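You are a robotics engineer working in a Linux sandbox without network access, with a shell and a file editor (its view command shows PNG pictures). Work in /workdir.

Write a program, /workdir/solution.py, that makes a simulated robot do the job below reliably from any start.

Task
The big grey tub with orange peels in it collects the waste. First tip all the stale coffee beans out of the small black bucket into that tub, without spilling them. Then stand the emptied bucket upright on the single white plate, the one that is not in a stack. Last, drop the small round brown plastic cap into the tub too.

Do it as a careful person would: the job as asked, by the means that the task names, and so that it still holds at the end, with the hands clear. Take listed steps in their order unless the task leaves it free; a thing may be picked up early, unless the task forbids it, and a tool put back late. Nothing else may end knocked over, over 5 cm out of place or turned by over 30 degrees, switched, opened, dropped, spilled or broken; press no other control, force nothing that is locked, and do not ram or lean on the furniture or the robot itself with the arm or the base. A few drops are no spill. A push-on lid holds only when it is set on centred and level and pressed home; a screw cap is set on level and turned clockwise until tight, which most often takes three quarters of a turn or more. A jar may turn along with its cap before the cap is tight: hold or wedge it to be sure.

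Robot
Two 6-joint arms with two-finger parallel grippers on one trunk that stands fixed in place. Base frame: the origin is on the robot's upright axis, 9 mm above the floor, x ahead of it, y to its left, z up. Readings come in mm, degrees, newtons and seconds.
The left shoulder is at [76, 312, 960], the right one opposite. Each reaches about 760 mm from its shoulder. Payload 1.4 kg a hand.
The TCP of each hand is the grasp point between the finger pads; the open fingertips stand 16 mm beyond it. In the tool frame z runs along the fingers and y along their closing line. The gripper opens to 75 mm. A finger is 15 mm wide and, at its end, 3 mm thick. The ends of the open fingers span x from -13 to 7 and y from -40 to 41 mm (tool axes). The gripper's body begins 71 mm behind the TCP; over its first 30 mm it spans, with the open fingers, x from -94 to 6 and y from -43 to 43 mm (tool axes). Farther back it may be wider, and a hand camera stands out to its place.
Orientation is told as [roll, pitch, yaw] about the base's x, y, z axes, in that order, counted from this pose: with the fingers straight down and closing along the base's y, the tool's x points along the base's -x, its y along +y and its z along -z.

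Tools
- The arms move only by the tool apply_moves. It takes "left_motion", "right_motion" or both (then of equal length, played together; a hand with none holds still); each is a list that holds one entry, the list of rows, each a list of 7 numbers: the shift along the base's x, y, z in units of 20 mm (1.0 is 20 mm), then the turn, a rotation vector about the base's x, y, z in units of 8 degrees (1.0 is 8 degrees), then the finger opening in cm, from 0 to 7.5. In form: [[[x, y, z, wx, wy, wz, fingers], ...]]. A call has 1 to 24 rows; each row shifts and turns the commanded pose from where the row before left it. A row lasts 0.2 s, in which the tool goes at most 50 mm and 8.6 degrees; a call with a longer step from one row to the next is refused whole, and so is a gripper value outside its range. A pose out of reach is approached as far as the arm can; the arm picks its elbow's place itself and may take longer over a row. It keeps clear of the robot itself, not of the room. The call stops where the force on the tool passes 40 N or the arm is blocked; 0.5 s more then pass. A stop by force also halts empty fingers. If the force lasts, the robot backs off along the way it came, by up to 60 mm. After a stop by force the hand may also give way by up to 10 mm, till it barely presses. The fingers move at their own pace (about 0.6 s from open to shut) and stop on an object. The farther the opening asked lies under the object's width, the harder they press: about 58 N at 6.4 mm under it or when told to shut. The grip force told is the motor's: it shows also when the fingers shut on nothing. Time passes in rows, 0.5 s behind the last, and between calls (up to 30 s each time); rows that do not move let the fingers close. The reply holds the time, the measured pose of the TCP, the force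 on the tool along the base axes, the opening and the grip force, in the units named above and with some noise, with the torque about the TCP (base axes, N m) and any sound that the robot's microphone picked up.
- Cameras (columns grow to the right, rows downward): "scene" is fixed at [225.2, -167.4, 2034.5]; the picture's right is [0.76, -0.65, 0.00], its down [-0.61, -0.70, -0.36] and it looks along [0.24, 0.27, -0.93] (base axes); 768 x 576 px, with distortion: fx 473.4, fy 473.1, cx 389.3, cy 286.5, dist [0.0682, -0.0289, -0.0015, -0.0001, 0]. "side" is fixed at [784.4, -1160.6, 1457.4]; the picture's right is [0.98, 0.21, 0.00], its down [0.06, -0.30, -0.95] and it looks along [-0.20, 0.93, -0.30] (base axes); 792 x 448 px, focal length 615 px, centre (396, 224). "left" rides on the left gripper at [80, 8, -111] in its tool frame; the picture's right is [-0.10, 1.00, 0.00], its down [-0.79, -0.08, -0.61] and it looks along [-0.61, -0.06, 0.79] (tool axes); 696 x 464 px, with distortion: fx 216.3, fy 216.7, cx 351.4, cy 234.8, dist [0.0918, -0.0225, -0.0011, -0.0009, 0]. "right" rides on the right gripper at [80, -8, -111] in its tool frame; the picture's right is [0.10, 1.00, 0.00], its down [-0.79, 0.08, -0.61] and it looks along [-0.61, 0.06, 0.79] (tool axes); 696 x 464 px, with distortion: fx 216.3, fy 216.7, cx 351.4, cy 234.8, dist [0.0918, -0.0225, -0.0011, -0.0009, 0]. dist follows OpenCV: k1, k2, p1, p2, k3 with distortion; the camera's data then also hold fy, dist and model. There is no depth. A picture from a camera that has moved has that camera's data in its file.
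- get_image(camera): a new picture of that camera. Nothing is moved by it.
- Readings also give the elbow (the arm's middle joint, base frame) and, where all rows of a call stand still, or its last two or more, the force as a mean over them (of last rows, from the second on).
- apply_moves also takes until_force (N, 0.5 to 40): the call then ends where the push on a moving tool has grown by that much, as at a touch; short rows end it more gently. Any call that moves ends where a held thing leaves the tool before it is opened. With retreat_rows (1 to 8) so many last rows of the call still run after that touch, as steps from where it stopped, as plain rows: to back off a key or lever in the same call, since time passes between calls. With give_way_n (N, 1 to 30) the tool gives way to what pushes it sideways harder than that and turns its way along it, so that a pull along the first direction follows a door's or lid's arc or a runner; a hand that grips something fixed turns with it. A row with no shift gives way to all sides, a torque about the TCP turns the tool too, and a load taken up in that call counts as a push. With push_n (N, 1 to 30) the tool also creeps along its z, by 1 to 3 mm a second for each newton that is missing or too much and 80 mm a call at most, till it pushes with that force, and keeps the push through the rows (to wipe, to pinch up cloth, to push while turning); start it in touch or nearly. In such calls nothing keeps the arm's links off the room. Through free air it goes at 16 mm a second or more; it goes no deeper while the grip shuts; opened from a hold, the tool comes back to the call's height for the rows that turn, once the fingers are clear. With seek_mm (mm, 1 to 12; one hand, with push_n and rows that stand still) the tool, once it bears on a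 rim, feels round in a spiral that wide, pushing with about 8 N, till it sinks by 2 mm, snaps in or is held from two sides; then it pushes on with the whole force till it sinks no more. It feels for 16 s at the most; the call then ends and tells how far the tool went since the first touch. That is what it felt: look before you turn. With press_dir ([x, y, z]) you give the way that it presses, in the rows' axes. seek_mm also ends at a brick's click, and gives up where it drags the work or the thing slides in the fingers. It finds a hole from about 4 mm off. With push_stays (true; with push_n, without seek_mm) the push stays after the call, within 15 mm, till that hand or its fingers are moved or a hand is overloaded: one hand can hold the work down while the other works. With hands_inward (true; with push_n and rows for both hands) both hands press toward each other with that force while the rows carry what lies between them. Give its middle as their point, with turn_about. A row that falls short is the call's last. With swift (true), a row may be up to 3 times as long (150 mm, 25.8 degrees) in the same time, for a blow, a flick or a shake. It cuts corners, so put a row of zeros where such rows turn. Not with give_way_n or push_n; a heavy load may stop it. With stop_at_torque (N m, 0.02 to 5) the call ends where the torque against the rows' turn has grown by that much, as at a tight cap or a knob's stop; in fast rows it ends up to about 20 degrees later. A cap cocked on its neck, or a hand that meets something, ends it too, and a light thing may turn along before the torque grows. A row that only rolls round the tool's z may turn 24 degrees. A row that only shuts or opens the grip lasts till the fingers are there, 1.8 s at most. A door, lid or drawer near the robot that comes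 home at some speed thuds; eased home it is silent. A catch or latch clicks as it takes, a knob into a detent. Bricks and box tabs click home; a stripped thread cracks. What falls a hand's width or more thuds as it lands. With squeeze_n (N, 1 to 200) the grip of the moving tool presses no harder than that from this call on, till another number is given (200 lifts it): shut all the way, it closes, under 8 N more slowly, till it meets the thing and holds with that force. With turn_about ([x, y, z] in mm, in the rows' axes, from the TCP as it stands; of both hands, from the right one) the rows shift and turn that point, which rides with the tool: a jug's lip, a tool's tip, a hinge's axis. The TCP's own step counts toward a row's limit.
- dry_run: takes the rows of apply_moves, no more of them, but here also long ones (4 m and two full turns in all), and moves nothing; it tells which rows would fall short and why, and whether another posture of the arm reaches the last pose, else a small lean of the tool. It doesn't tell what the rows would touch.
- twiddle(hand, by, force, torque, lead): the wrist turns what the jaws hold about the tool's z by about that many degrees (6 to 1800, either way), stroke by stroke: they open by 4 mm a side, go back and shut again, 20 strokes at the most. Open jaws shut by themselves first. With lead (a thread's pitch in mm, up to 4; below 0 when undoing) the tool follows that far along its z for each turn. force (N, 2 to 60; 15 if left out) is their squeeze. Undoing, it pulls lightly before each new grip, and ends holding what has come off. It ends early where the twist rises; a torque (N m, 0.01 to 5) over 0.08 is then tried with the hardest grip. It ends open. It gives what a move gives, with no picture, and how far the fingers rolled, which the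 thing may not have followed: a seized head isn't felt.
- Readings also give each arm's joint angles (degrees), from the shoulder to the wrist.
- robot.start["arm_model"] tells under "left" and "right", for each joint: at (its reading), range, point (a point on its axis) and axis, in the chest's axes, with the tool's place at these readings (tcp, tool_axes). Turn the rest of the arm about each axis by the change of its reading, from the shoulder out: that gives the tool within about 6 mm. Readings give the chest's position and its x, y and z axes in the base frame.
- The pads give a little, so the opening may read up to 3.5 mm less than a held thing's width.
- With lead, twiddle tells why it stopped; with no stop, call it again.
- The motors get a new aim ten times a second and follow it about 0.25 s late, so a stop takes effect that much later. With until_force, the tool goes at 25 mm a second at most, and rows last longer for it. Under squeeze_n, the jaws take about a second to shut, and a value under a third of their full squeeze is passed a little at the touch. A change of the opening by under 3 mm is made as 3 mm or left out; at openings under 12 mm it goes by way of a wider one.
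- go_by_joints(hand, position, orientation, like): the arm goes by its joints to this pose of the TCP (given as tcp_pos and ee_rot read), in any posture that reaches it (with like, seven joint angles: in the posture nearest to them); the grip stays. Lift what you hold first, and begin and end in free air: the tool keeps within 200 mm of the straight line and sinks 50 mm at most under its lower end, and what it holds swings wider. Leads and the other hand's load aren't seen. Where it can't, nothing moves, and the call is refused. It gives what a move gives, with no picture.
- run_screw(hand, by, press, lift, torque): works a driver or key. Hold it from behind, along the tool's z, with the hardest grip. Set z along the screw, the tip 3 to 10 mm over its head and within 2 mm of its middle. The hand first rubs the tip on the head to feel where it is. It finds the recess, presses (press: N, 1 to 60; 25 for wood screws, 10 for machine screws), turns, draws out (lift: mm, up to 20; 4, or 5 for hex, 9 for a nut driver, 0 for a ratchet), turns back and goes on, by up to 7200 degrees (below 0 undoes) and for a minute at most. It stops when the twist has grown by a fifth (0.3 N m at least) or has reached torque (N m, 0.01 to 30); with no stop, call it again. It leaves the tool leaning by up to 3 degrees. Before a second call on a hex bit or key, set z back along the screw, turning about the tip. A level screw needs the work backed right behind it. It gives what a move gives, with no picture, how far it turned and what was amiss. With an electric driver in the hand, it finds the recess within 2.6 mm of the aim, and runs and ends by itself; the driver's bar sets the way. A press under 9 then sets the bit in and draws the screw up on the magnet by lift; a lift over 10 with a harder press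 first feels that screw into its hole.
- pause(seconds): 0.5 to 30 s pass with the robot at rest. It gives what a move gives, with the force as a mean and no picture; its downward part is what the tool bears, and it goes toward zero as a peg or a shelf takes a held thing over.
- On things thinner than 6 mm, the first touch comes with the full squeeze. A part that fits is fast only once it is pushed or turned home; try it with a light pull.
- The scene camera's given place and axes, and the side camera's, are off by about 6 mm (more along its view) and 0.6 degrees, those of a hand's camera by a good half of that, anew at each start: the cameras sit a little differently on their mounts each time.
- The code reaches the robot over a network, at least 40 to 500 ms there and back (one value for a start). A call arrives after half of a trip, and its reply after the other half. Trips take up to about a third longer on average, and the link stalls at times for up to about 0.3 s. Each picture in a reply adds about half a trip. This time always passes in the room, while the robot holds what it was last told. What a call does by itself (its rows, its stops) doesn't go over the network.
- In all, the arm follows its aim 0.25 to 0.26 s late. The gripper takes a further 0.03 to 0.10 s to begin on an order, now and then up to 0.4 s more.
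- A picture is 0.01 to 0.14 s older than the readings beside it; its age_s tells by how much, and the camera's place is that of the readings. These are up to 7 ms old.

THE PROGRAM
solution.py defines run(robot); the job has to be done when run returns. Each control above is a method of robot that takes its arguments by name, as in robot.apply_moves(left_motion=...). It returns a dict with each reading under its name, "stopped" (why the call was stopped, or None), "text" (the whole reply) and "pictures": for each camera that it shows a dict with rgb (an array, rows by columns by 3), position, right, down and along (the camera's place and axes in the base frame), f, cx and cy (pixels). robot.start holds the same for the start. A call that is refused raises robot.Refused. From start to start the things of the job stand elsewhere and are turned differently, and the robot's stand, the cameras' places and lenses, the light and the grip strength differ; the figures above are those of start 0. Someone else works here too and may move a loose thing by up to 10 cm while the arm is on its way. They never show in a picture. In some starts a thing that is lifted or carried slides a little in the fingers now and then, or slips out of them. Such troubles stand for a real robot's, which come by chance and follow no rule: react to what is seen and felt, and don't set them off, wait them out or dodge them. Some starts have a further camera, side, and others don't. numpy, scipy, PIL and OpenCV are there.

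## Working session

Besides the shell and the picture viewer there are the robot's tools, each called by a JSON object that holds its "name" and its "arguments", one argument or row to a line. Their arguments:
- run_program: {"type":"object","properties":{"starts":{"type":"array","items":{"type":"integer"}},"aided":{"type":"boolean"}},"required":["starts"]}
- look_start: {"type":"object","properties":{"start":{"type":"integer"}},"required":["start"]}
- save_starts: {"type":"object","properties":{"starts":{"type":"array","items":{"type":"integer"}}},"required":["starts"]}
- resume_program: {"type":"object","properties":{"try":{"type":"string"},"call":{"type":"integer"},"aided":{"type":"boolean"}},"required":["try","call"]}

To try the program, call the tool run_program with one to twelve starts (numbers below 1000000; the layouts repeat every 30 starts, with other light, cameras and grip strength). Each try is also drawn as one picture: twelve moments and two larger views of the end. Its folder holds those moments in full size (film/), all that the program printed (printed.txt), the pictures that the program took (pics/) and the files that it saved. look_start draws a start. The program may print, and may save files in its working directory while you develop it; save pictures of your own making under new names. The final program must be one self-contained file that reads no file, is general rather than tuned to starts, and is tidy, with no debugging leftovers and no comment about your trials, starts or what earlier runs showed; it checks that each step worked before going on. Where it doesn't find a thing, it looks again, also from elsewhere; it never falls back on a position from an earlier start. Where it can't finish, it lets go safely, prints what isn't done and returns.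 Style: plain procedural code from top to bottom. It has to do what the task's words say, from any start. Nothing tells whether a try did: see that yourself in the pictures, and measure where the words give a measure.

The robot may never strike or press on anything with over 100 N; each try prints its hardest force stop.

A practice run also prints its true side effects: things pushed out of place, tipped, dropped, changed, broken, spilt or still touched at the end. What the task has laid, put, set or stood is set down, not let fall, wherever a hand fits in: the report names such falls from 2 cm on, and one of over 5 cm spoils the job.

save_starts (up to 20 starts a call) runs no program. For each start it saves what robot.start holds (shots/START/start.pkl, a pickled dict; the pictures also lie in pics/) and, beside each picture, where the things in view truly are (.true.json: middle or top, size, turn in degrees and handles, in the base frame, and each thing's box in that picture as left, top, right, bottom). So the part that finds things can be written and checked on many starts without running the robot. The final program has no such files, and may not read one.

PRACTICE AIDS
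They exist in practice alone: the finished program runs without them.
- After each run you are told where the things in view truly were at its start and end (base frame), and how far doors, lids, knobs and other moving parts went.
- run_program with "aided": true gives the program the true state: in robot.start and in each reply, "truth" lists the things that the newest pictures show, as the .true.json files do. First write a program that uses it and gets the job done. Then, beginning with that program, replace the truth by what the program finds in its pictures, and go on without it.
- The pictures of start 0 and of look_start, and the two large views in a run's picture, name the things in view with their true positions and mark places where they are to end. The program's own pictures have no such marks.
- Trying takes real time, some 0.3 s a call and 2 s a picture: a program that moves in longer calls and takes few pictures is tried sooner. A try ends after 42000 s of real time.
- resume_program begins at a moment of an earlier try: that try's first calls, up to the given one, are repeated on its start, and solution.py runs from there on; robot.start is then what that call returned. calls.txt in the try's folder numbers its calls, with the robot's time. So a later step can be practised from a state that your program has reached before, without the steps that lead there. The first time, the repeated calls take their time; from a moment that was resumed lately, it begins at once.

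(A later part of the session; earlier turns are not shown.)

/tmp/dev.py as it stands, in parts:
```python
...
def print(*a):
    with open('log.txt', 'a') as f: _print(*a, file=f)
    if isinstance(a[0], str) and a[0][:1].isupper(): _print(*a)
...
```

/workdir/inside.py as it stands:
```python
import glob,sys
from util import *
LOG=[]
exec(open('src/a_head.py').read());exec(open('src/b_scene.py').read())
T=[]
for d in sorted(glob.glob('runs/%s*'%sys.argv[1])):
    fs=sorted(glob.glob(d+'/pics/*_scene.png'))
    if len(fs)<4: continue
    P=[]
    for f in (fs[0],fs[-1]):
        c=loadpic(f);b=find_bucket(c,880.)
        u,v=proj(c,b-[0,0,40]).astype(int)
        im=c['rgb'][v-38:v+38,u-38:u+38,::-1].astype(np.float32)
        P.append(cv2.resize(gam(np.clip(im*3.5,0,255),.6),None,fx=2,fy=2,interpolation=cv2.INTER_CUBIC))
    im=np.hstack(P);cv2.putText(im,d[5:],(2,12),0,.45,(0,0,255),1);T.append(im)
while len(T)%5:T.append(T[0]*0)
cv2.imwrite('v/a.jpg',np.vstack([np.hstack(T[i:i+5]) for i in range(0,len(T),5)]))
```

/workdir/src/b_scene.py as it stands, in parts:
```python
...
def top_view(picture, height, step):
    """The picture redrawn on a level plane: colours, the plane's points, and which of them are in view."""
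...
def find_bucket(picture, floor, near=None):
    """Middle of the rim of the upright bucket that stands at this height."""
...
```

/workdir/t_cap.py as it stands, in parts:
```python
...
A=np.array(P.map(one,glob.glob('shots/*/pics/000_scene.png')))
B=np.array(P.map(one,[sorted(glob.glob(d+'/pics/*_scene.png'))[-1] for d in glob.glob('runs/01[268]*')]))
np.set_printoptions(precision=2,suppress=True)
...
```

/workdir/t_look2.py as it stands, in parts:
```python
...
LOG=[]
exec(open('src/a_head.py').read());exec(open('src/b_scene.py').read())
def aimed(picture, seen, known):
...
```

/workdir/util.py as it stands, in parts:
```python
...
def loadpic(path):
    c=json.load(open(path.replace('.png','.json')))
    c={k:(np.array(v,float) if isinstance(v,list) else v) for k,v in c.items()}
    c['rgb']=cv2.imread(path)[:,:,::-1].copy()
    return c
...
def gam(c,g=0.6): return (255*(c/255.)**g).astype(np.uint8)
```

```bash
cd /workdir && python3 inside.py 038 && cp v/a.jpg v/in38.jpg && python3 stray.py 038
```

```text
038_start902 []
038_start903 [[224.0, 644.0], [246.0, 718.0], [284.0, 754.0], [300.0, 766.0], [302.0, 732.0], [308.0, 750.0], [316.0, 722.0], [324.0, 716.0]]
038_start908 [[712.0, -120.0]]
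038_start911 [[202.0, 636.0], [200.0, 650.0], [202.0, 682.0], [214.0, 714.0], [214.0, 728.0], [224.0, 768.0], [240.0, 796.0]]
038_start914 [[442.0, 94.0]]
038_start918 []
038_start919 [[200.0, 772.0], [228.0, 766.0], [228.0, 792.0], [232.0, 726.0], [238.0, 794.0]]
038_start920 []
038_start922 []
038_start925 []
038_start927 [[202.0, 618.0], [210.0, 654.0], [216.0, -602.0], [214.0, 674.0], [232.0, 660.0], [240.0, -606.0], [244.0, 674.0], [258.0, -604.0], [274.0, -698.0], [318.0, -700.0], [318.0, 678.0], [330.0, 756.0], [340.0, 754.0], [360.0, 738.0]]
038_start929 []
```

View /workdir/v/in38.jpg

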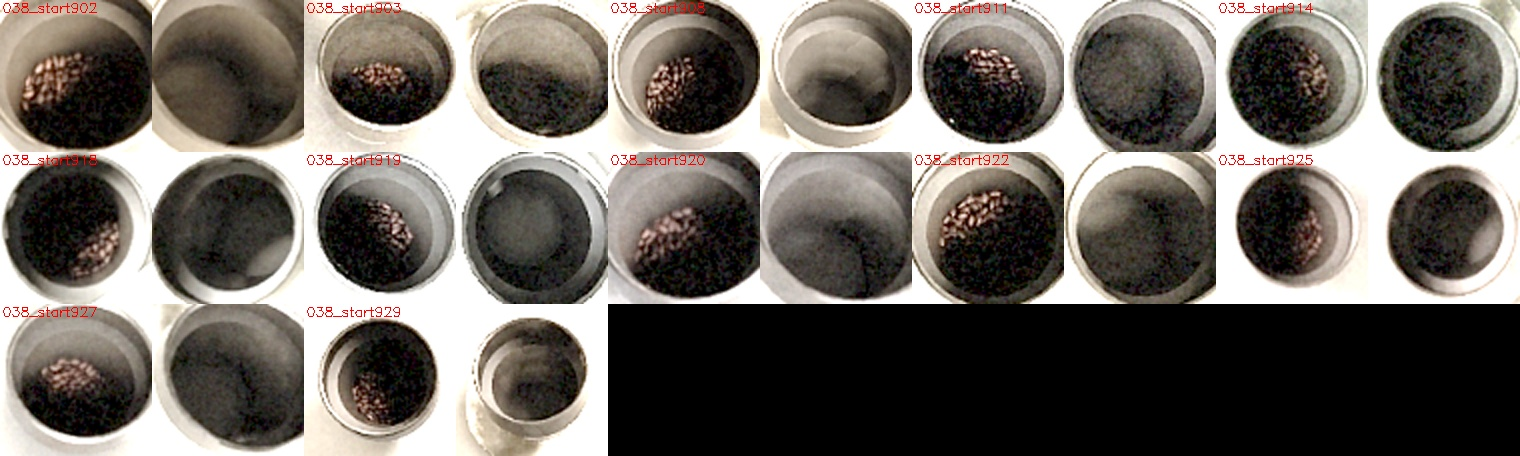

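View /workdir/runs/038_start919/film.png

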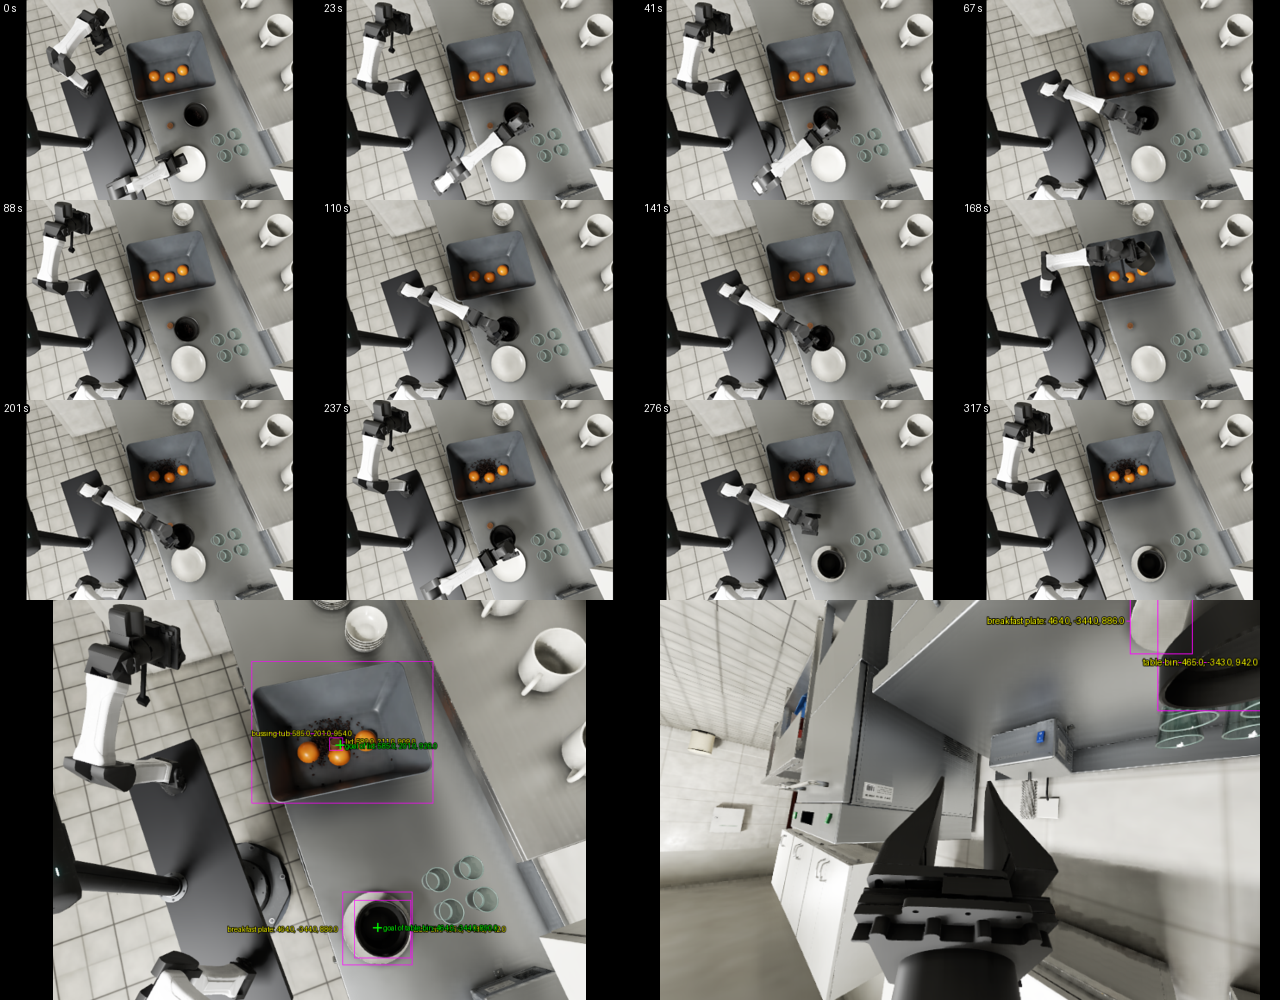

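View /workdir/v/a.jpg

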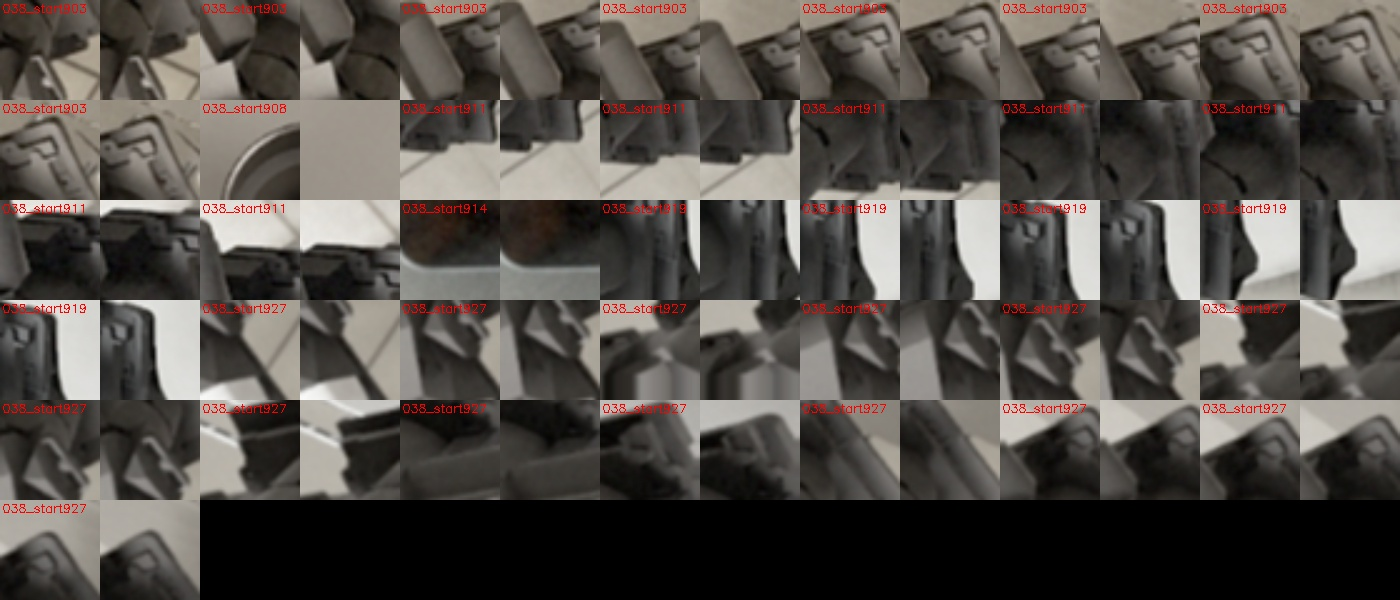

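```bash
cd /workdir && for s in 919 918 903; do echo == $s; grep -n -i -B2 -A1 "stopp\|left the" runs/038_start$s/calls.txt | cut -c1-200 | head -30; done; head -30 runs/038_start919/calls.txt | cut -c1-160
```

```text
== 919
== 918
== 903
1 3.2 s apply_moves
2 5.2 s apply_moves
3 9.5 s apply_moves
4 9.6 s get_image
5 17.9 s apply_moves
6 18.0 s get_image
7 20.9 s apply_moves
8 20.9 s get_image
9 23.1 s apply_moves
10 23.2 s get_image
11 24.7 s apply_moves
12 25.5 s apply_moves
13 26.3 s apply_moves
14 27.1 s apply_moves
15 27.9 s apply_moves
16 28.7 s apply_moves
17 28.7 s get_image
18 30.1 s apply_moves
19 31.5 s apply_moves
20 32.7 s apply_moves
21 32.8 s get_image
22 35.6 s apply_moves
23 36.4 s apply_moves
24 37.4 s apply_moves
25 38.8 s apply_moves
26 39.6 s apply_moves
27 40.4 s apply_moves
28 41.2 s apply_moves
29 42.0 s apply_moves
30 42.8 s apply_moves
```

{"name": "run_program", "arguments": {
  "starts": [1200,1201,1204,1205,1206,1207,1209,1210,1212,1213,1215,1216]
}}

```text
start 1200: the program ran to its end; ended at 248 s after 135 calls; force stops 0; side effects: none; picture: runs/039_start1200/film.png
truly, at the start (base frame, mm): table bin middle [611.0, 59.0, 948.0], turned 104.0 degrees; bussing tub middle [620.0, 341.0, 969.0], turned 179.0 degrees; breakfast plate middle [512.0, -237.0, 901.0], turned 86.0 degrees; lid middle [436.0, 53.0, 898.0], turned 89.0 degrees; squeezed orange peel middle [525.0, 352.0, 908.0], turned -101.0 degrees; clean bench fourth drawer middle [541.0, -572.0, 756.0], slid to 0.0 (shut 0.0, open 350.0); clean bench third drawer middle [548.0, -22.0, 756.0], slid to 0.0 (shut 0.0, open 350.0); water-spotted glass middle [694.0, -288.0, 933.0], turned 89.0 degrees; juice glass middle [696.0, -198.0, 933.0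], turned 89.0 degrees; clean bench second drawer middle [555.0, 528.0, 756.0], slid to 0.0 (shut 0.0, open 350.0); squeezed orange peel middle [619.0, 321.0, 908.0], turned -141.0 degrees; glass polisher switch middle [666.0, -534.0, 948.0], turned to -11.0 degrees (shut -11.0, open 11.0)
truly, at the end (base frame, mm): table bin middle [509.0, -234.0, 957.0], turned 59.0 degrees; bussing tub middle [620.0, 341.0, 969.0], turned 179.0 degrees; breakfast plate middle [512.0, -237.0, 901.0], turned 86.0 degrees; lid middle [646.0, 358.0, 920.0], turned 125.0 degrees; squeezed orange peel middle [525.0, 352.0, 908.0], turned -101.0 degrees
truly, parts that move: clean bench fourth drawer slides from 0 (shut) to 350 (open) mm: 0 at the start, 0 to 0 on the way, 0 at the end; clean bench third drawer slides from 0 (shut) to 350 (open) mm: 0 at the start, 0 to 0 on the way, 0 at the end; clean bench second drawer slides from 0 (shut) to 350 (open) mm: 0 at the start, 0 to 0 on the way, 0 at the end; glass polisher switch turns from -11 (shut) to 11 (open) degrees: -11 at the start, -11 to -11 on the way, -11 at the end; eighth double wall unit light button slides from 0 (shut) to 2 (open) mm: -0 at the start, -0 to -0 on the way, -0 at the end; polisher brush turns from 0 (shut) to 360 (open) degrees: 0 at the start, 0 to 0 on the way, 0 at the end
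Setback: stopped in row 11 (left hand): the held thing left the tool; the commanded pose is now the measured one
Done.

start 1201: the program ran to its end; ended at 200 s after 113 calls; force stops 0; side effects: none; picture: runs/039_start1201/film.png
truly, at the start (base frame, mm): table bin middle [640.0, 78.0, 940.0], turned 93.0 degrees; bussing tub middle [572.0, 358.0, 961.0], turned -174.0 degrees; breakfast plate middle [552.0, -134.0, 893.0], turned -74.0 degrees; lid middle [491.0, 71.0, 890.0], turned 93.0 degrees; squeezed orange peel middle [476.0, 358.0, 900.0], turned -94.0 degrees; clean bench fourth drawer middle [631.0, -548.0, 749.0], slid to 0.0 (shut 0.0, open 350.0); water-spotted glass middle [768.0, -256.0, 926.0], turned 93.0 degrees; squeezed orange peel middle [574.0, 338.0, 900.0], turned -134.0 degrees; clean bench third drawer middle [607.0, 1.0, 749.0], slid to 0.0 (shut 0.0, open 350.0); juice glass middle [764.0, -166.0, 926.0], turned 93.0 degrees; glass polisher switch middle [755.0, -503.0, 940.0], turned to -11.0 degrees (shut -11.0, open 11.0)
truly, at the end (base frame, mm): table bin middle [559.0, -130.0, 949.0], turned 61.0 degrees; bussing tub middle [572.0, 358.0, 961.0], turned -174.0 degrees; breakfast plate middle [552.0, -134.0, 893.0], turned -74.0 degrees; lid middle [591.0, 376.0, 913.0], turned 84.0 degrees; squeezed orange peel middle [476.0, 358.0, 900.0], turned -94.0 degrees
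truly, parts that move: clean bench fourth drawer slides from 0 (shut) to 350 (open) mm: 0 at the start, 0 to 0 on the way, 0 at the end; clean bench third drawer slides from 0 (shut) to 350 (open) mm: 0 at the start, 0 to 0 on the way, 0 at the end; glass polisher switch turns from -11 (shut) to 11 (open) degrees: -11 at the start, -11 to -11 on the way, -11 at the end
Done.

start 1204: the program ran to its end; ended at 227 s after 122 calls; force stops 0; side effects: none; picture: runs/039_start1204/film.png
truly, at the start (base frame, mm): table bin middle [551.0, -53.0, 938.0], turned 87.0 degrees; bussing tub middle [641.0, 238.0, 959.0], turned 173.0 degrees; breakfast plate middle [420.0, -295.0, 891.0], turned 150.0 degrees; lid middle [427.0, -28.0, 888.0], turned 83.0 degrees; squeezed orange peel middle [548.0, 259.0, 897.0], turned -107.0 degrees; squeezed orange peel middle [639.0, 218.0, 897.0], turned -147.0 degrees; clean bench second drawer middle [593.0, 401.0, 746.0], slid to 0.0 (shut 0.0, open 350.0); glass polisher switch middle [589.0, -666.0, 938.0], turned to -11.0 degrees (shut -11.0, open 11.0); water-spotted glass middle [644.0, -425.0, 923.0], turned 83.0 degrees; clean bench fourth drawer middle [460.0, -691.0, 746.0], slid to 0.0 (shut 0.0, open 350.0)
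truly, at the end (base frame, mm): table bin middle [420.0, -289.0, 946.0], turned 43.0 degrees; bussing tub middle [641.0, 238.0, 959.0], turned 173.0 degrees; breakfast plate middle [420.0, -295.0, 891.0], turned 150.0 degrees; lid middle [660.0, 252.0, 909.0], turned 132.0 degrees; glass polisher switch middle [589.0, -666.0, 938.0], turned to -11.0 degrees (shut -11.0, open 11.0)
truly, parts that move: clean bench second drawer slides from 0 (shut) to 350 (open) mm: 0 at the start, 0 to 0 on the way, 0 at the end; glass polisher switch turns from -11 (shut) to 11 (open) degrees: -11 at the start, -11 to -11 on the way, -11 at the end; clean bench fourth drawer slides from 0 (shut) to 350 (open) mm: 0 at the start, 0 to 0 on the way, 0 at the end; clean bench third drawer slides from 0 (shut) to 350 (open) mm: 0 at the start, 0 to 0 on the way, 0 at the end
Setback: the bucket is no longer where it was
Done.

start 1205: the program ran to its end; ended at 307 s after 136 calls; force stops 0; side effects: none; picture: runs/039_start1205/film.png
truly, at the start (base frame, mm): table bin middle [590.0, -9.0, 947.0], turned -89.0 degrees; bussing tub middle [594.0, 390.0, 968.0], turned -71.0 degrees; breakfast plate middle [506.0, -291.0, 900.0], turned 36.0 degrees; lid middle [457.0, 32.0, 897.0], turned 94.0 degrees; squeezed orange peel middle [615.0, 297.0, 907.0], turned 9.0 degrees; clean bench third drawer middle [566.0, 92.0, 755.0], slid to 0.0 (shut 0.0, open 350.0); squeezed orange peel middle [553.0, 476.0, 907.0], turned -71.0 degrees; squeezed orange peel middle [613.0, 396.0, 907.0], turned -31.0 degrees; clean bench fourth drawer middle [604.0, -457.0, 755.0], slid to 0.0 (shut 0.0, open 350.0); glass polisher switch middle [726.0, -408.0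, 947.0], turned to -11.0 degrees (shut -11.0, open 11.0)
truly, at the end (base frame, mm): table bin middle [510.0, -282.0, 956.0], turned -137.0 degrees; bussing tub middle [594.0, 390.0, 968.0], turned -71.0 degrees; breakfast plate middle [506.0, -291.0, 900.0], turned 36.0 degrees; lid middle [684.0, 381.0, 904.0], turned 144.0 degrees; squeezed orange peel middle [553.0, 476.0, 907.0], turned -71.0 degrees
truly, parts that move: clean bench third drawer slides from 0 (shut) to 350 (open) mm: 0 at the start, 0 to 0 on the way, 0 at the end; clean bench fourth drawer slides from 0 (shut) to 350 (open) mm: 0 at the start, 0 to 0 on the way, 0 at the end; glass polisher switch turns from -11 (shut) to 11 (open) degrees: -11 at the start, -11 to -11 on the way, -11 at the end; dishwasher switch turns from -11 (shut) to 11 (open) degrees: -11 at the start, -11 to -11 on the way, -11 at the end; eighth double wall unit light button slides from 0 (shut) to 2 (open) mm: -0 at the start, -0 to -0 on the way, -0 at the end; polisher brush turns from 0 (shut) to 360 (open) degrees: 0 at the start, 0 to 0 on the way, 0 at the end; clean bench second drawer slides from 0 (shut) to 350 (open) mm: 0 at the start, 0 to 0 on the way, 0 at the end
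Setback: stopped in row 9 (left hand): the held thing left the tool; the commanded pose is now the measured one
Done.

start 1206: the program ran to its end; ended at 211 s after 112 calls; force stops 0; side effects: none; picture: runs/039_start1206/film.png
truly, at the start (base frame, mm): table bin middle [626.0, 18.0, 932.0], turned 23.0 degrees; bussing tub middle [638.0, 321.0, 953.0], turned -179.0 degrees; breakfast plate middle [515.0, -233.0, 884.0], turned 132.0 degrees; lid middle [464.0, 27.0, 882.0], turned 91.0 degrees; squeezed orange peel middle [543.0, 329.0, 891.0], turned -99.0 degrees; clean bench third drawer middle [578.0, -46.0, 740.0], slid to 0.0 (shut 0.0, open 350.0); water-spotted glass middle [733.0, -307.0, 917.0], turned 91.0 degrees; juice glass middle [731.0, -217.0, 917.0], turned 91.0 degrees; clean bench fourth drawer middle [588.0, -596.0, 740.0], slid to 0.0 (shut 0.0, open 350.0); clean bench second drawer middle [568.0, 504.0, 740.0], slid to 0.0 (shut 0.0, open 350.0)
truly, at the end (base frame, mm): table bin middle [522.0, -228.0, 940.0], turned -9.0 degrees; bussing tub middle [638.0, 321.0, 953.0], turned -179.0 degrees; breakfast plate middle [515.0, -233.0, 884.0], turned 132.0 degrees; lid middle [655.0, 322.0, 908.0], turned 124.0 degrees; squeezed orange peel middle [543.0, 329.0, 891.0], turned -99.0 degrees
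truly, parts that move: clean bench third drawer slides from 0 (shut) to 350 (open) mm: 0 at the start, 0 to 0 on the way, 0 at the end; clean bench fourth drawer slides from 0 (shut) to 350 (open) mm: 0 at the start, 0 to 0 on the way, 0 at the end; clean bench second drawer slides from 0 (shut) to 350 (open) mm: 0 at the start, 0 to 0 on the way, 0 at the end; glass polisher switch turns from -11 (shut) to 11 (open) degrees: -11 at the start, -11 to -11 on the way, -11 at the end; polisher brush turns from 0 (shut) to 360 (open) degrees: 0 at the start, 0 to 0 on the way, 0 at the end
Done.

start 1207: the program ran to its end; ended at 307 s after 151 calls; force stops 0; side effects: none; picture: runs/039_start1207/film.png
truly, at the start (base frame, mm): table bin middle [608.0, -31.0, 945.0], turned -177.0 degrees; bussing tub middle [563.0, 247.0, 966.0], turned -178.0 degrees; breakfast plate middle [475.0, -289.0, 898.0], turned -64.0 degrees; lid middle [421.0, -39.0, 895.0], turned 93.0 degrees; squeezed orange peel middle [467.0, 254.0, 905.0], turned -98.0 degrees; clean bench fourth drawer middle [556.0, -529.0, 754.0], slid to 0.0 (shut 0.0, open 350.0); water-spotted glass middle [693.0, -236.0, 931.0], turned 93.0 degrees; clean bench second drawer middle [507.0, 570.0, 754.0], slid to 0.0 (shut 0.0, open 350.0); clean bench third drawer middle [532.0, 21.0, 754.0], slid to 0.0 (shut 0.0, open 350.0); juice glass middle [689.0, -147.0, 931.0], turned 93.0 degrees; glass polisher switch middle [679.0, -483.0, 946.0], turned to -11.0 degrees (shut -11.0, open 11.0); squeezed orange peel middle [563.0, 227.0, 905.0], turned -138.0 degrees
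truly, at the end (base frame, mm): table bin middle [472.0, -286.0, 954.0], turned 147.0 degrees; bussing tub middle [563.0, 247.0, 966.0], turned -178.0 degrees; breakfast plate middle [475.0, -289.0, 898.0], turned -64.0 degrees; lid middle [619.0, 297.0, 909.0], turned 126.0 degrees; squeezed orange peel middle [467.0, 254.0, 905.0], turned -98.0 degrees
truly, parts that move: clean bench fourth drawer slides from 0 (shut) to 350 (open) mm: 0 at the start, 0 to 0 on the way, 0 at the end; clean bench second drawer slides from 0 (shut) to 350 (open) mm: 0 at the start, 0 to 0 on the way, 0 at the end; clean bench third drawer slides from 0 (shut) to 350 (open) mm: 0 at the start, 0 to 0 on the way, 0 at the end; glass polisher switch turns from -11 (shut) to 11 (open) degrees: -11 at the start, -11 to -11 on the way, -11 at the end; polisher brush turns from 0 (shut) to 360 (open) degrees: 0 at the start, 0 to 0 on the way, 0 at the end
Setback: the bucket is no longer where it was
Done.

start 1209: the program ran to its end; ended at 255 s after 114 calls; force stops 0; side effects: none; picture: runs/039_start1209/film.png
truly, at the start (base frame, mm): table bin middle [555.0, -61.0, 949.0], turned -97.0 degrees; bussing tub middle [663.0, 236.0, 970.0], turned 166.0 degrees; breakfast plate middle [487.0, -302.0, 901.0], turned 93.0 degrees; lid middle [447.0, -55.0, 899.0], turned 83.0 degrees; squeezed orange peel middle [573.0, 269.0, 908.0], turned -114.0 degrees; clean bench third drawer middle [553.0, -116.0, 757.0], slid to 0.0 (shut 0.0, open 350.0); clean bench second drawer middle [618.0, 430.0, 757.0], slid to 0.0 (shut 0.0, open 350.0); juice glass middle [682.0, -306.0, 934.0], turned 83.0 degrees; water-spotted glass middle [671.0, -396.0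, 934.0], turned 83.0 degrees; squeezed orange peel middle [658.0, 216.0, 908.0], turned -154.0 degrees
truly, at the end (base frame, mm): table bin middle [483.0, -305.0, 957.0], turned -129.0 degrees; bussing tub middle [663.0, 236.0, 970.0], turned 166.0 degrees; breakfast plate middle [487.0, -302.0, 901.0], turned 93.0 degrees; lid middle [690.0, 245.0, 919.0], turned 127.0 degrees; glass polisher switch middle [617.0, -637.0, 949.0], turned to -11.0 degrees (shut -11.0, open 11.0)
truly, parts that move: clean bench third drawer slides from 0 (shut) to 350 (open) mm: 0 at the start, 0 to 0 on the way, 0 at the end; clean bench second drawer slides from 0 (shut) to 350 (open) mm: 0 at the start, 0 to 0 on the way, 0 at the end; glass polisher switch turns from -11 (shut) to 11 (open) degrees: -11 at the start, -11 to -11 on the way, -11 at the end; polisher brush turns from 0 (shut) to 360 (open) degrees: 0 at the start, 0 to 0 on the way, 0 at the end
Done.

start 1210: the program ran to its end; ended at 234 s after 136 calls; force stops 0; side effects: none; picture: runs/039_start1210/film.png
truly, at the start (base frame, mm): table bin middle [589.0, -2.0, 942.0], turned 91.0 degrees; bussing tub middle [524.0, 274.0, 963.0], turned -177.0 degrees; breakfast plate middle [458.0, -309.0, 895.0], turned 19.0 degrees; lid middle [439.0, -6.0, 892.0], turned 91.0 degrees; squeezed orange peel middle [429.0, 280.0, 901.0], turned -97.0 degrees; clean bench third drawer middle [553.0, -59.0, 750.0], slid to 0.0 (shut 0.0, open 350.0); squeezed orange peel middle [525.0, 254.0, 901.0], turned -137.0 degrees; water-spotted glass middle [709.0, -319.0, 927.0], turned 91.0 degrees; juice glass middle [707.0, -229.0, 927.0], turned 91.0 degrees; clean bench second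 drawer middle [540.0, 491.0, 750.0], slid to 0.0 (shut 0.0, open 350.0); clean bench fourth drawer middle [566.0, -609.0, 750.0], slid to 0.0 (shut 0.0, open 350.0); squeezed orange peel middle [619.0, 289.0, 901.0], turned -177.0 degrees
truly, at the end (base frame, mm): table bin middle [465.0, -307.0, 950.0], turned 43.0 degrees; bussing tub middle [524.0, 274.0, 963.0], turned -177.0 degrees; breakfast plate middle [458.0, -309.0, 895.0], turned 19.0 degrees; lid middle [524.0, 284.0, 917.0], turned 90.0 degrees; squeezed orange peel middle [429.0, 280.0, 901.0], turned -97.0 degrees
truly, parts that move: clean bench third drawer slides from 0 (shut) to 350 (open) mm: 0 at the start, 0 to 0 on the way, 0 at the end; clean bench second drawer slides from 0 (shut) to 350 (open) mm: 0 at the start, 0 to 0 on the way, 0 at the end; clean bench fourth drawer slides from 0 (shut) to 350 (open) mm: 0 at the start, 0 to 0 on the way, 0 at the end; glass polisher switch turns from -11 (shut) to 11 (open) degrees: -11 at the start, -11 to -11 on the way, -11 at the end; polisher brush turns from 0 (shut) to 360 (open) degrees: 0 at the start, 0 to 0 on the way, 0 at the end
Setback: stopped in row 5 (left hand): the held thing left the tool; the commanded pose is now the measured one
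Done.

start 1212: the program ran to its end; ended at 215 s after 116 calls; force stops 0; side effects: none; picture: runs/039_start1212/film.png
truly, at the start (base frame, mm): table bin middle [600.0, -60.0, 931.0], turned 122.0 degrees; bussing tub middle [617.0, 271.0, 952.0], turned -175.0 degrees; breakfast plate middle [534.0, -290.0, 884.0], turned -90.0 degrees; lid middle [461.0, -33.0, 881.0], turned 95.0 degrees; squeezed orange peel middle [521.0, 273.0, 890.0], turned -95.0 degrees; clean bench third drawer middle [578.0, -79.0, 739.0], slid to 0.0 (shut 0.0, open 350.0); clean bench second drawer middle [533.0, 469.0, 739.0], slid to 0.0 (shut 0.0, open 350.0); juice glass middle [742.0, -240.0, 916.0], turned 95.0 degrees; water-spotted glass middle [750.0, -329.0, 916.0], turned 95.0 degrees
truly, at the end (base frame, mm): table bin middle [536.0, -290.0, 939.0], turned 100.0 degrees; bussing tub middle [617.0, 271.0, 952.0], turned -175.0 degrees; breakfast plate middle [534.0, -290.0, 884.0], turned -90.0 degrees; lid middle [652.0, 274.0, 903.0], turned 104.0 degrees
truly, parts that move: clean bench third drawer slides from 0 (shut) to 350 (open) mm: 0 at the start, 0 to 0 on the way, 0 at the end; clean bench second drawer slides from 0 (shut) to 350 (open) mm: 0 at the start, 0 to 0 on the way, 0 at the end; glass polisher switch turns from -11 (shut) to 11 (open) degrees: -11 at the start, -11 to -11 on the way, -11 at the end; polisher brush turns from 0 (shut) to 360 (open) degrees: 0 at the start, 0 to 0 on the way, 0 at the end
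Setback: the bucket is no longer where it was
Done.

start 1213: the program ran to its end; ended at 195 s after 114 calls; force stops 0; side effects: none; picture: runs/039_start1213/film.png
truly, at the start (base frame, mm): table bin middle [586.0, 31.0, 934.0], turned 98.0 degrees; bussing tub middle [644.0, 324.0, 955.0], turned -178.0 degrees; breakfast plate middle [551.0, -226.0, 887.0], turned -16.0 degrees; lid middle [473.0, 28.0, 884.0], turned 92.0 degrees; squeezed orange peel middle [549.0, 331.0, 894.0], turned -98.0 degrees; clean bench third drawer middle [588.0, -25.0, 743.0], slid to 0.0 (shut 0.0, open 350.0); clean bench fourth drawer middle [605.0, -575.0, 743.0], slid to 0.0 (shut 0.0, open 350.0); clean bench second drawer middle [571.0, 525.0, 743.0], slid to 0.0 (shut 0.0, open 350.0); water-spotted glass middle [746.0, -284.0, 920.0], turned 92.0 degrees; squeezed orange peel middle [645.0, 304.0, 894.0], turned -138.0 degrees; juice glass middle [743.0, -194.0, 920.0], turned 92.0 degrees
truly, at the end (base frame, mm): table bin middle [546.0, -216.0, 943.0], turned 65.0 degrees; bussing tub middle [644.0, 324.0, 955.0], turned -178.0 degrees; breakfast plate middle [551.0, -226.0, 887.0], turned -16.0 degrees; lid middle [677.0, 310.0, 913.0], turned 122.0 degrees; squeezed orange peel middle [549.0, 331.0, 894.0], turned -98.0 degrees
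truly, parts that move: clean bench third drawer slides from 0 (shut) to 350 (open) mm: 0 at the start, 0 to 0 on the way, 0 at the end; clean bench fourth drawer slides from 0 (shut) to 350 (open) mm: 0 at the start, 0 to 0 on the way, 0 at the end; clean bench second drawer slides from 0 (shut) to 350 (open) mm: 0 at the start, 0 to 0 on the way, 0 at the end; glass polisher switch turns from -11 (shut) to 11 (open) degrees: -11 at the start, -11 to -11 on the way, -11 at the end; polisher brush turns from 0 (shut) to 360 (open) degrees: 0 at the start, 0 to 0 on the way, 0 at the end
Done.

start 1215: the program ran to its end; ended at 276 s after 168 calls; force stops 0; side effects: none; picture: runs/039_start1215/film.png
truly, at the start (base frame, mm): table bin middle [619.0, -35.0, 944.0], turned -179.0 degrees; bussing tub middle [659.0, 306.0, 965.0], turned 178.0 degrees; breakfast plate middle [543.0, -300.0, 897.0], turned -60.0 degrees; lid middle [469.0, 22.0, 894.0], turned 88.0 degrees; squeezed orange peel middle [564.0, 319.0, 904.0], turned -102.0 degrees; clean bench third drawer middle [579.0, -51.0, 753.0], slid to 0.0 (shut 0.0, open 350.0); clean bench fourth drawer middle [560.0, -600.0, 753.0], slid to 0.0 (shut 0.0, open 350.0); water-spotted glass middle [720.0, -320.0, 929.0], turned 88.0 degrees; juice glass middle [723.0, -230.0, 929.0], turned 88.0 degrees
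truly, at the end (base frame, mm): table bin middle [538.0, -296.0, 953.0], turned 142.0 degrees; bussing tub middle [659.0, 306.0, 965.0], turned 178.0 degrees; breakfast plate middle [543.0, -300.0, 897.0], turned -60.0 degrees; lid middle [660.0, 305.0, 920.0], turned 128.0 degrees; squeezed orange peel middle [564.0, 319.0, 904.0], turned -102.0 degrees
truly, parts that move: clean bench third drawer slides from 0 (shut) to 350 (open) mm: 0 at the start, 0 to 0 on the way, 0 at the end; clean bench fourth drawer slides from 0 (shut) to 350 (open) mm: 0 at the start, 0 to 0 on the way, 0 at the end; glass polisher switch turns from -11 (shut) to 11 (open) degrees: -11 at the start, -11 to -11 on the way, -11 at the end; polisher brush turns from 0 (shut) to 360 (open) degrees: 0 at the start, 0 to 0 on the way, 0 at the end; clean bench second drawer slides from 0 (shut) to 350 (open) mm: 0 at the start, 0 to 0 on the way, 0 at the end
Setback: stopped in row 6 (left hand): the held thing left the tool; the commanded pose is now the measured one
Done.

start 1216: the program ran to its end; ended at 233 s after 114 calls; force stops 0; side effects: none; picture: runs/039_start1216/film.png
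truly, at the start (base frame, mm): table bin middle [597.0, -22.0, 938.0], turned 93.0 degrees; bussing tub middle [603.0, 283.0, 959.0], turned 1.0 degrees; breakfast plate middle [495.0, -239.0, 891.0], turned 93.0 degrees; lid middle [442.0, -12.0, 888.0], turned 85.0 degrees; squeezed orange peel middle [509.0, 272.0, 897.0], turned 1.0 degrees; water-spotted glass middle [679.0, -323.0, 923.0], turned 85.0 degrees; clean bench third drawer middle [552.0, -48.0, 746.0], slid to 0.0 (shut 0.0, open 350.0); clean bench fourth drawer middle [506.0, -596.0, 746.0], slid to 0.0 (shut 0.0, open 350.0); juice glass middle [687.0, -234.0, 923.0], turned 85.0 degrees; squeezed orange peel middle [603.0, 303.0, 897.0], turned 41.0 degrees; glass polisher switch middle [634.0, -566.0, 938.0], turned to -11.0 degrees (shut -11.0, open 11.0)
truly, at the end (base frame, mm): table bin middle [497.0, -230.0, 946.0], turned 70.0 degrees; bussing tub middle [603.0, 283.0, 959.0], turned 1.0 degrees; breakfast plate middle [495.0, -239.0, 891.0], turned 93.0 degrees; lid middle [604.0, 243.0, 913.0], turned -150.0 degrees; squeezed orange peel middle [509.0, 272.0, 897.0], turned 1.0 degrees
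truly, parts that move: clean bench third drawer slides from 0 (shut) to 350 (open) mm: 0 at the start, 0 to 0 on the way, 0 at the end; clean bench fourth drawer slides from 0 (shut) to 350 (open) mm: 0 at the start, 0 to 0 on the way, 0 at the end; glass polisher switch turns from -11 (shut) to 11 (open) degrees: -11 at the start, -11 to -11 on the way, -11 at the end; polisher brush turns from 0 (shut) to 360 (open) degrees: 0 at the start, 0 to 0 on the way, 0 at the end; clean bench second drawer slides from 0 (shut) to 350 (open) mm: 0 at the start, 0 to 0 on the way, 0 at the end
Done.
```

```bash
cd /workdir && python3 inside.py 039 && cp v/a.jpg v/in39.jpg && python3 stray.py 039 | python3 -c "
import sys,ast
for l in sys.stdin:
    n,r=l.split(' ',1); print(n,[p for p in ast.literal_eval(r) if p[0]>370 or abs(p[1])<550])"
```

```text
039_start1200 []
039_start1201 []
039_start1204 []
039_start1205 [[210.0, -20.0], [216.0, -34.0], [266.0, 2.0]]
039_start1206 []
039_start1207 []
039_start1209 []
039_start1210 []
039_start1212 []
039_start1213 [[202.0, 448.0], [200.0, 476.0], [206.0, 504.0], [204.0, 490.0]]
039_start1215 [[552.0, -412.0]]
039_start1216 [[202.0, 490.0], [214.0, 476.0]]
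```

View /workdir/v/in39.jpg

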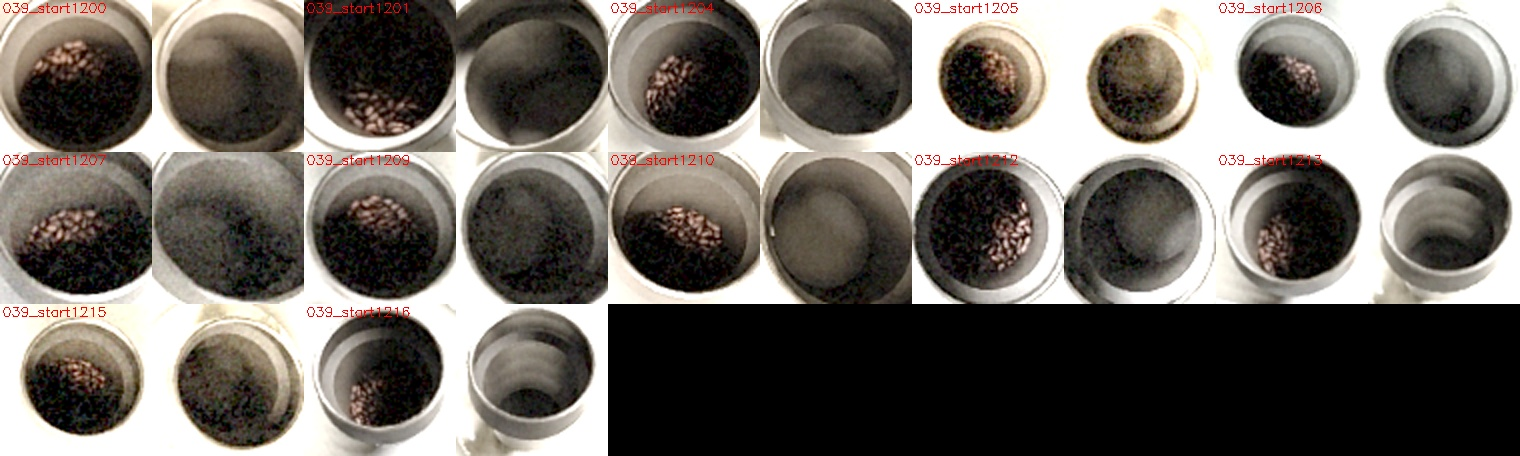

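View /workdir/runs/039_start1200/film.png

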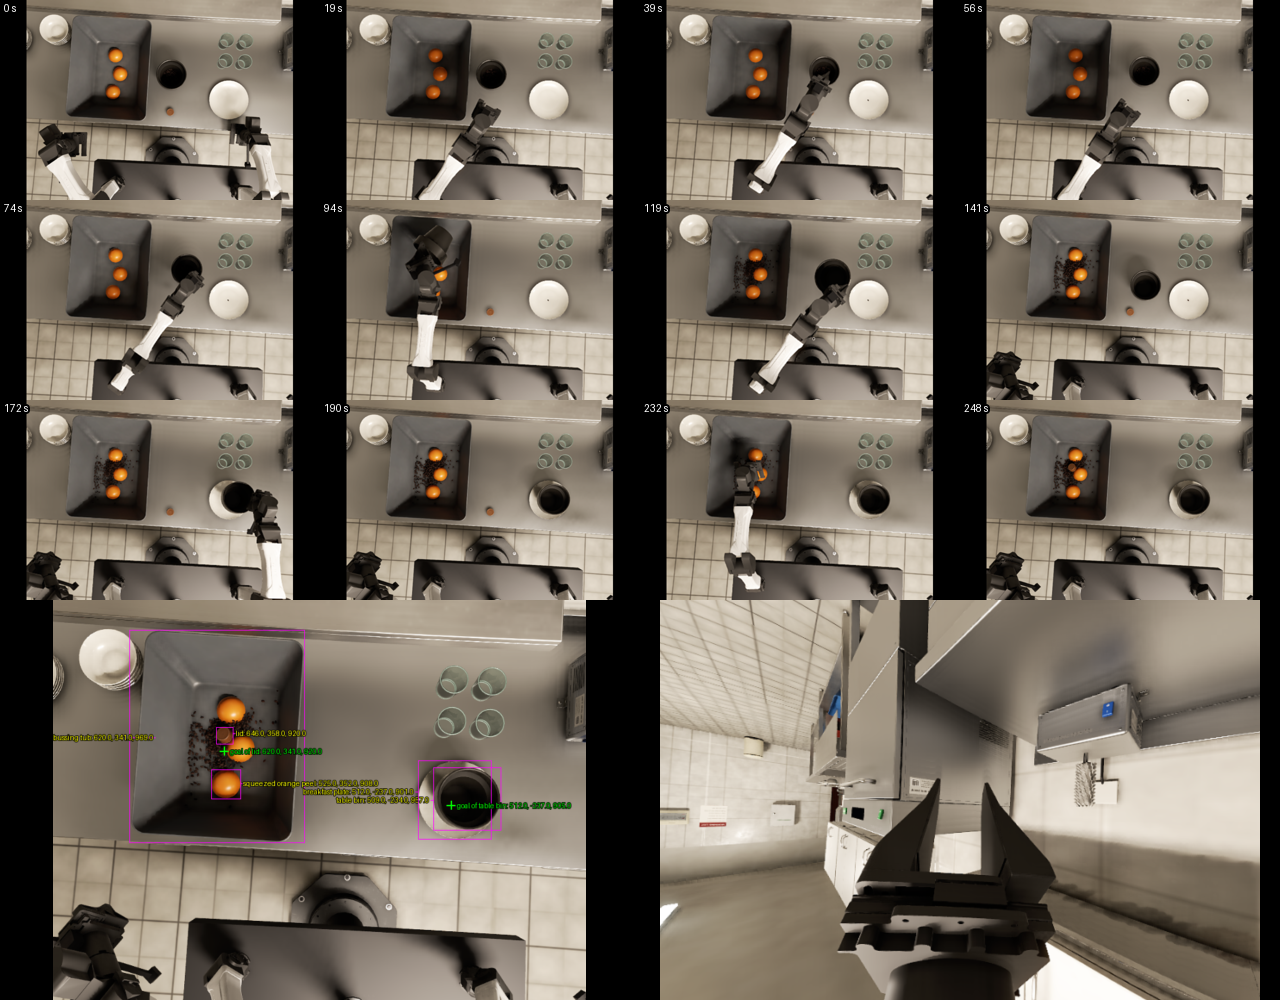

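View /workdir/runs/039_start1205/film.png

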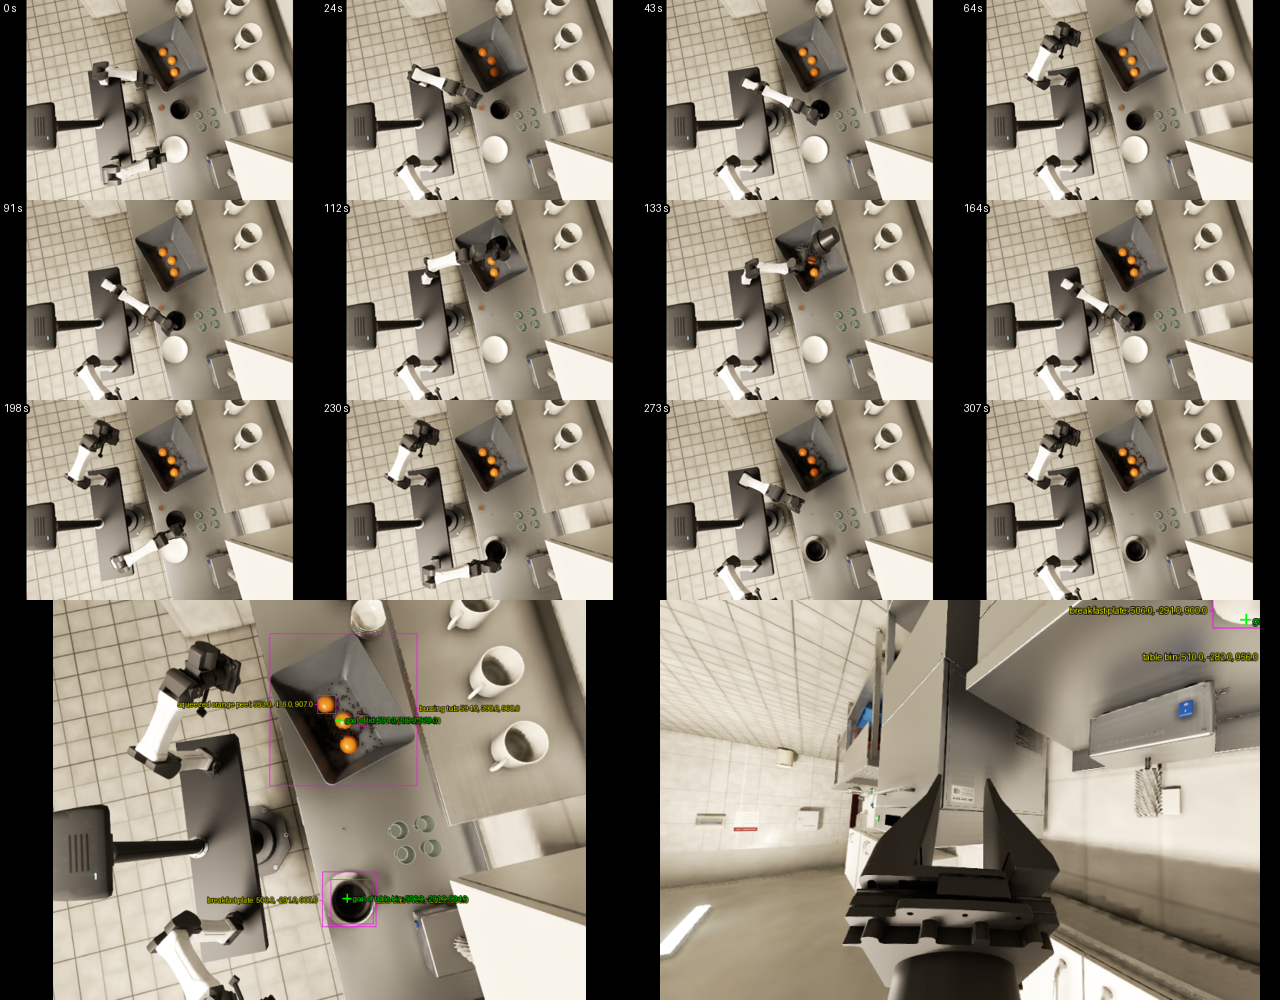

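```bash
cd /workdir && cat util.py | head -40; cat > stray2.py <<'E'
import glob,sys
from util import *
LOG=[]
exec(open('src/a_head.py').read());exec(open('src/b_scene.py').read())
T=[]
for s in sys.argv[1:]:
    d=glob.glob('runs/*_start%s'%s)[-1]
    fs=sorted(glob.glob(d+'/pics/*_scene.png'))
    # the picture taken with the bucket over the tub after the pour is the one showing the most of the worktop
    ims=[]
    for f in fs:
        c=loadpic(f); ims.append((find_bucket(c,880.) is None, f))
    pick=[f for none,f in ims if none]
    f=fs[-1]
    row=[]
    for f in (fs[[i for i,(n,_) in enumerate(ims)][-1]],):
        c=loadpic(f)
        rgb,pts,seen=top_view(c,885.,1.5)
        im=rgb[int(130/1.5):int(680/1.5),int(150/1.5):int(950/1.5)][::-1,::-1,::-1]
        im=gam(np.ascontiguousarray(im),.8).copy();cv2.putText(im,d[5:],(2,14),0,.5,(0,0,255),1);row.append(im)
    T.append(np.hstack(row))
while len(T)%3:T.append(T[0]*0)
cv2.imwrite('v/a.jpg',np.vstack([np.hstack(T[i:i+3]) for i in range(0,len(T),3)]))
E
python3 stray2.py 1200 1205 1210 1215 903 919 918
```

```text
import numpy as np,cv2,json,pickle
def loadpic(path):
    c=json.load(open(path.replace('.png','.json')))
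    c={k:(np.array(v,float) if isinstance(v,list) else v) for k,v in c.items()}
    c['rgb']=cv2.imread(path)[:,:,::-1].copy()
    return c
def proj(c,P):
    P=np.asarray(P,float)-c['position']
    z=P@c['along'];x=P@c['right']/z;y=P@c['down']/z
    k1,k2,p1,p2,k3=c.get('dist',np.zeros(5));r=x*x+y*y
    g=1+k1*r+k2*r*r
    return np.stack([c['cx']+c['f']*(x*g+2*p1*x*y+p2*(r+2*x*x)),c['cy']+c.get('fy',c['f'])*(y*g+p1*(r+2*y*y)+2*p2*x*y)],-1)
def gam(c,g=0.6): return (255*(c/255.)**g).astype(np.uint8)
```

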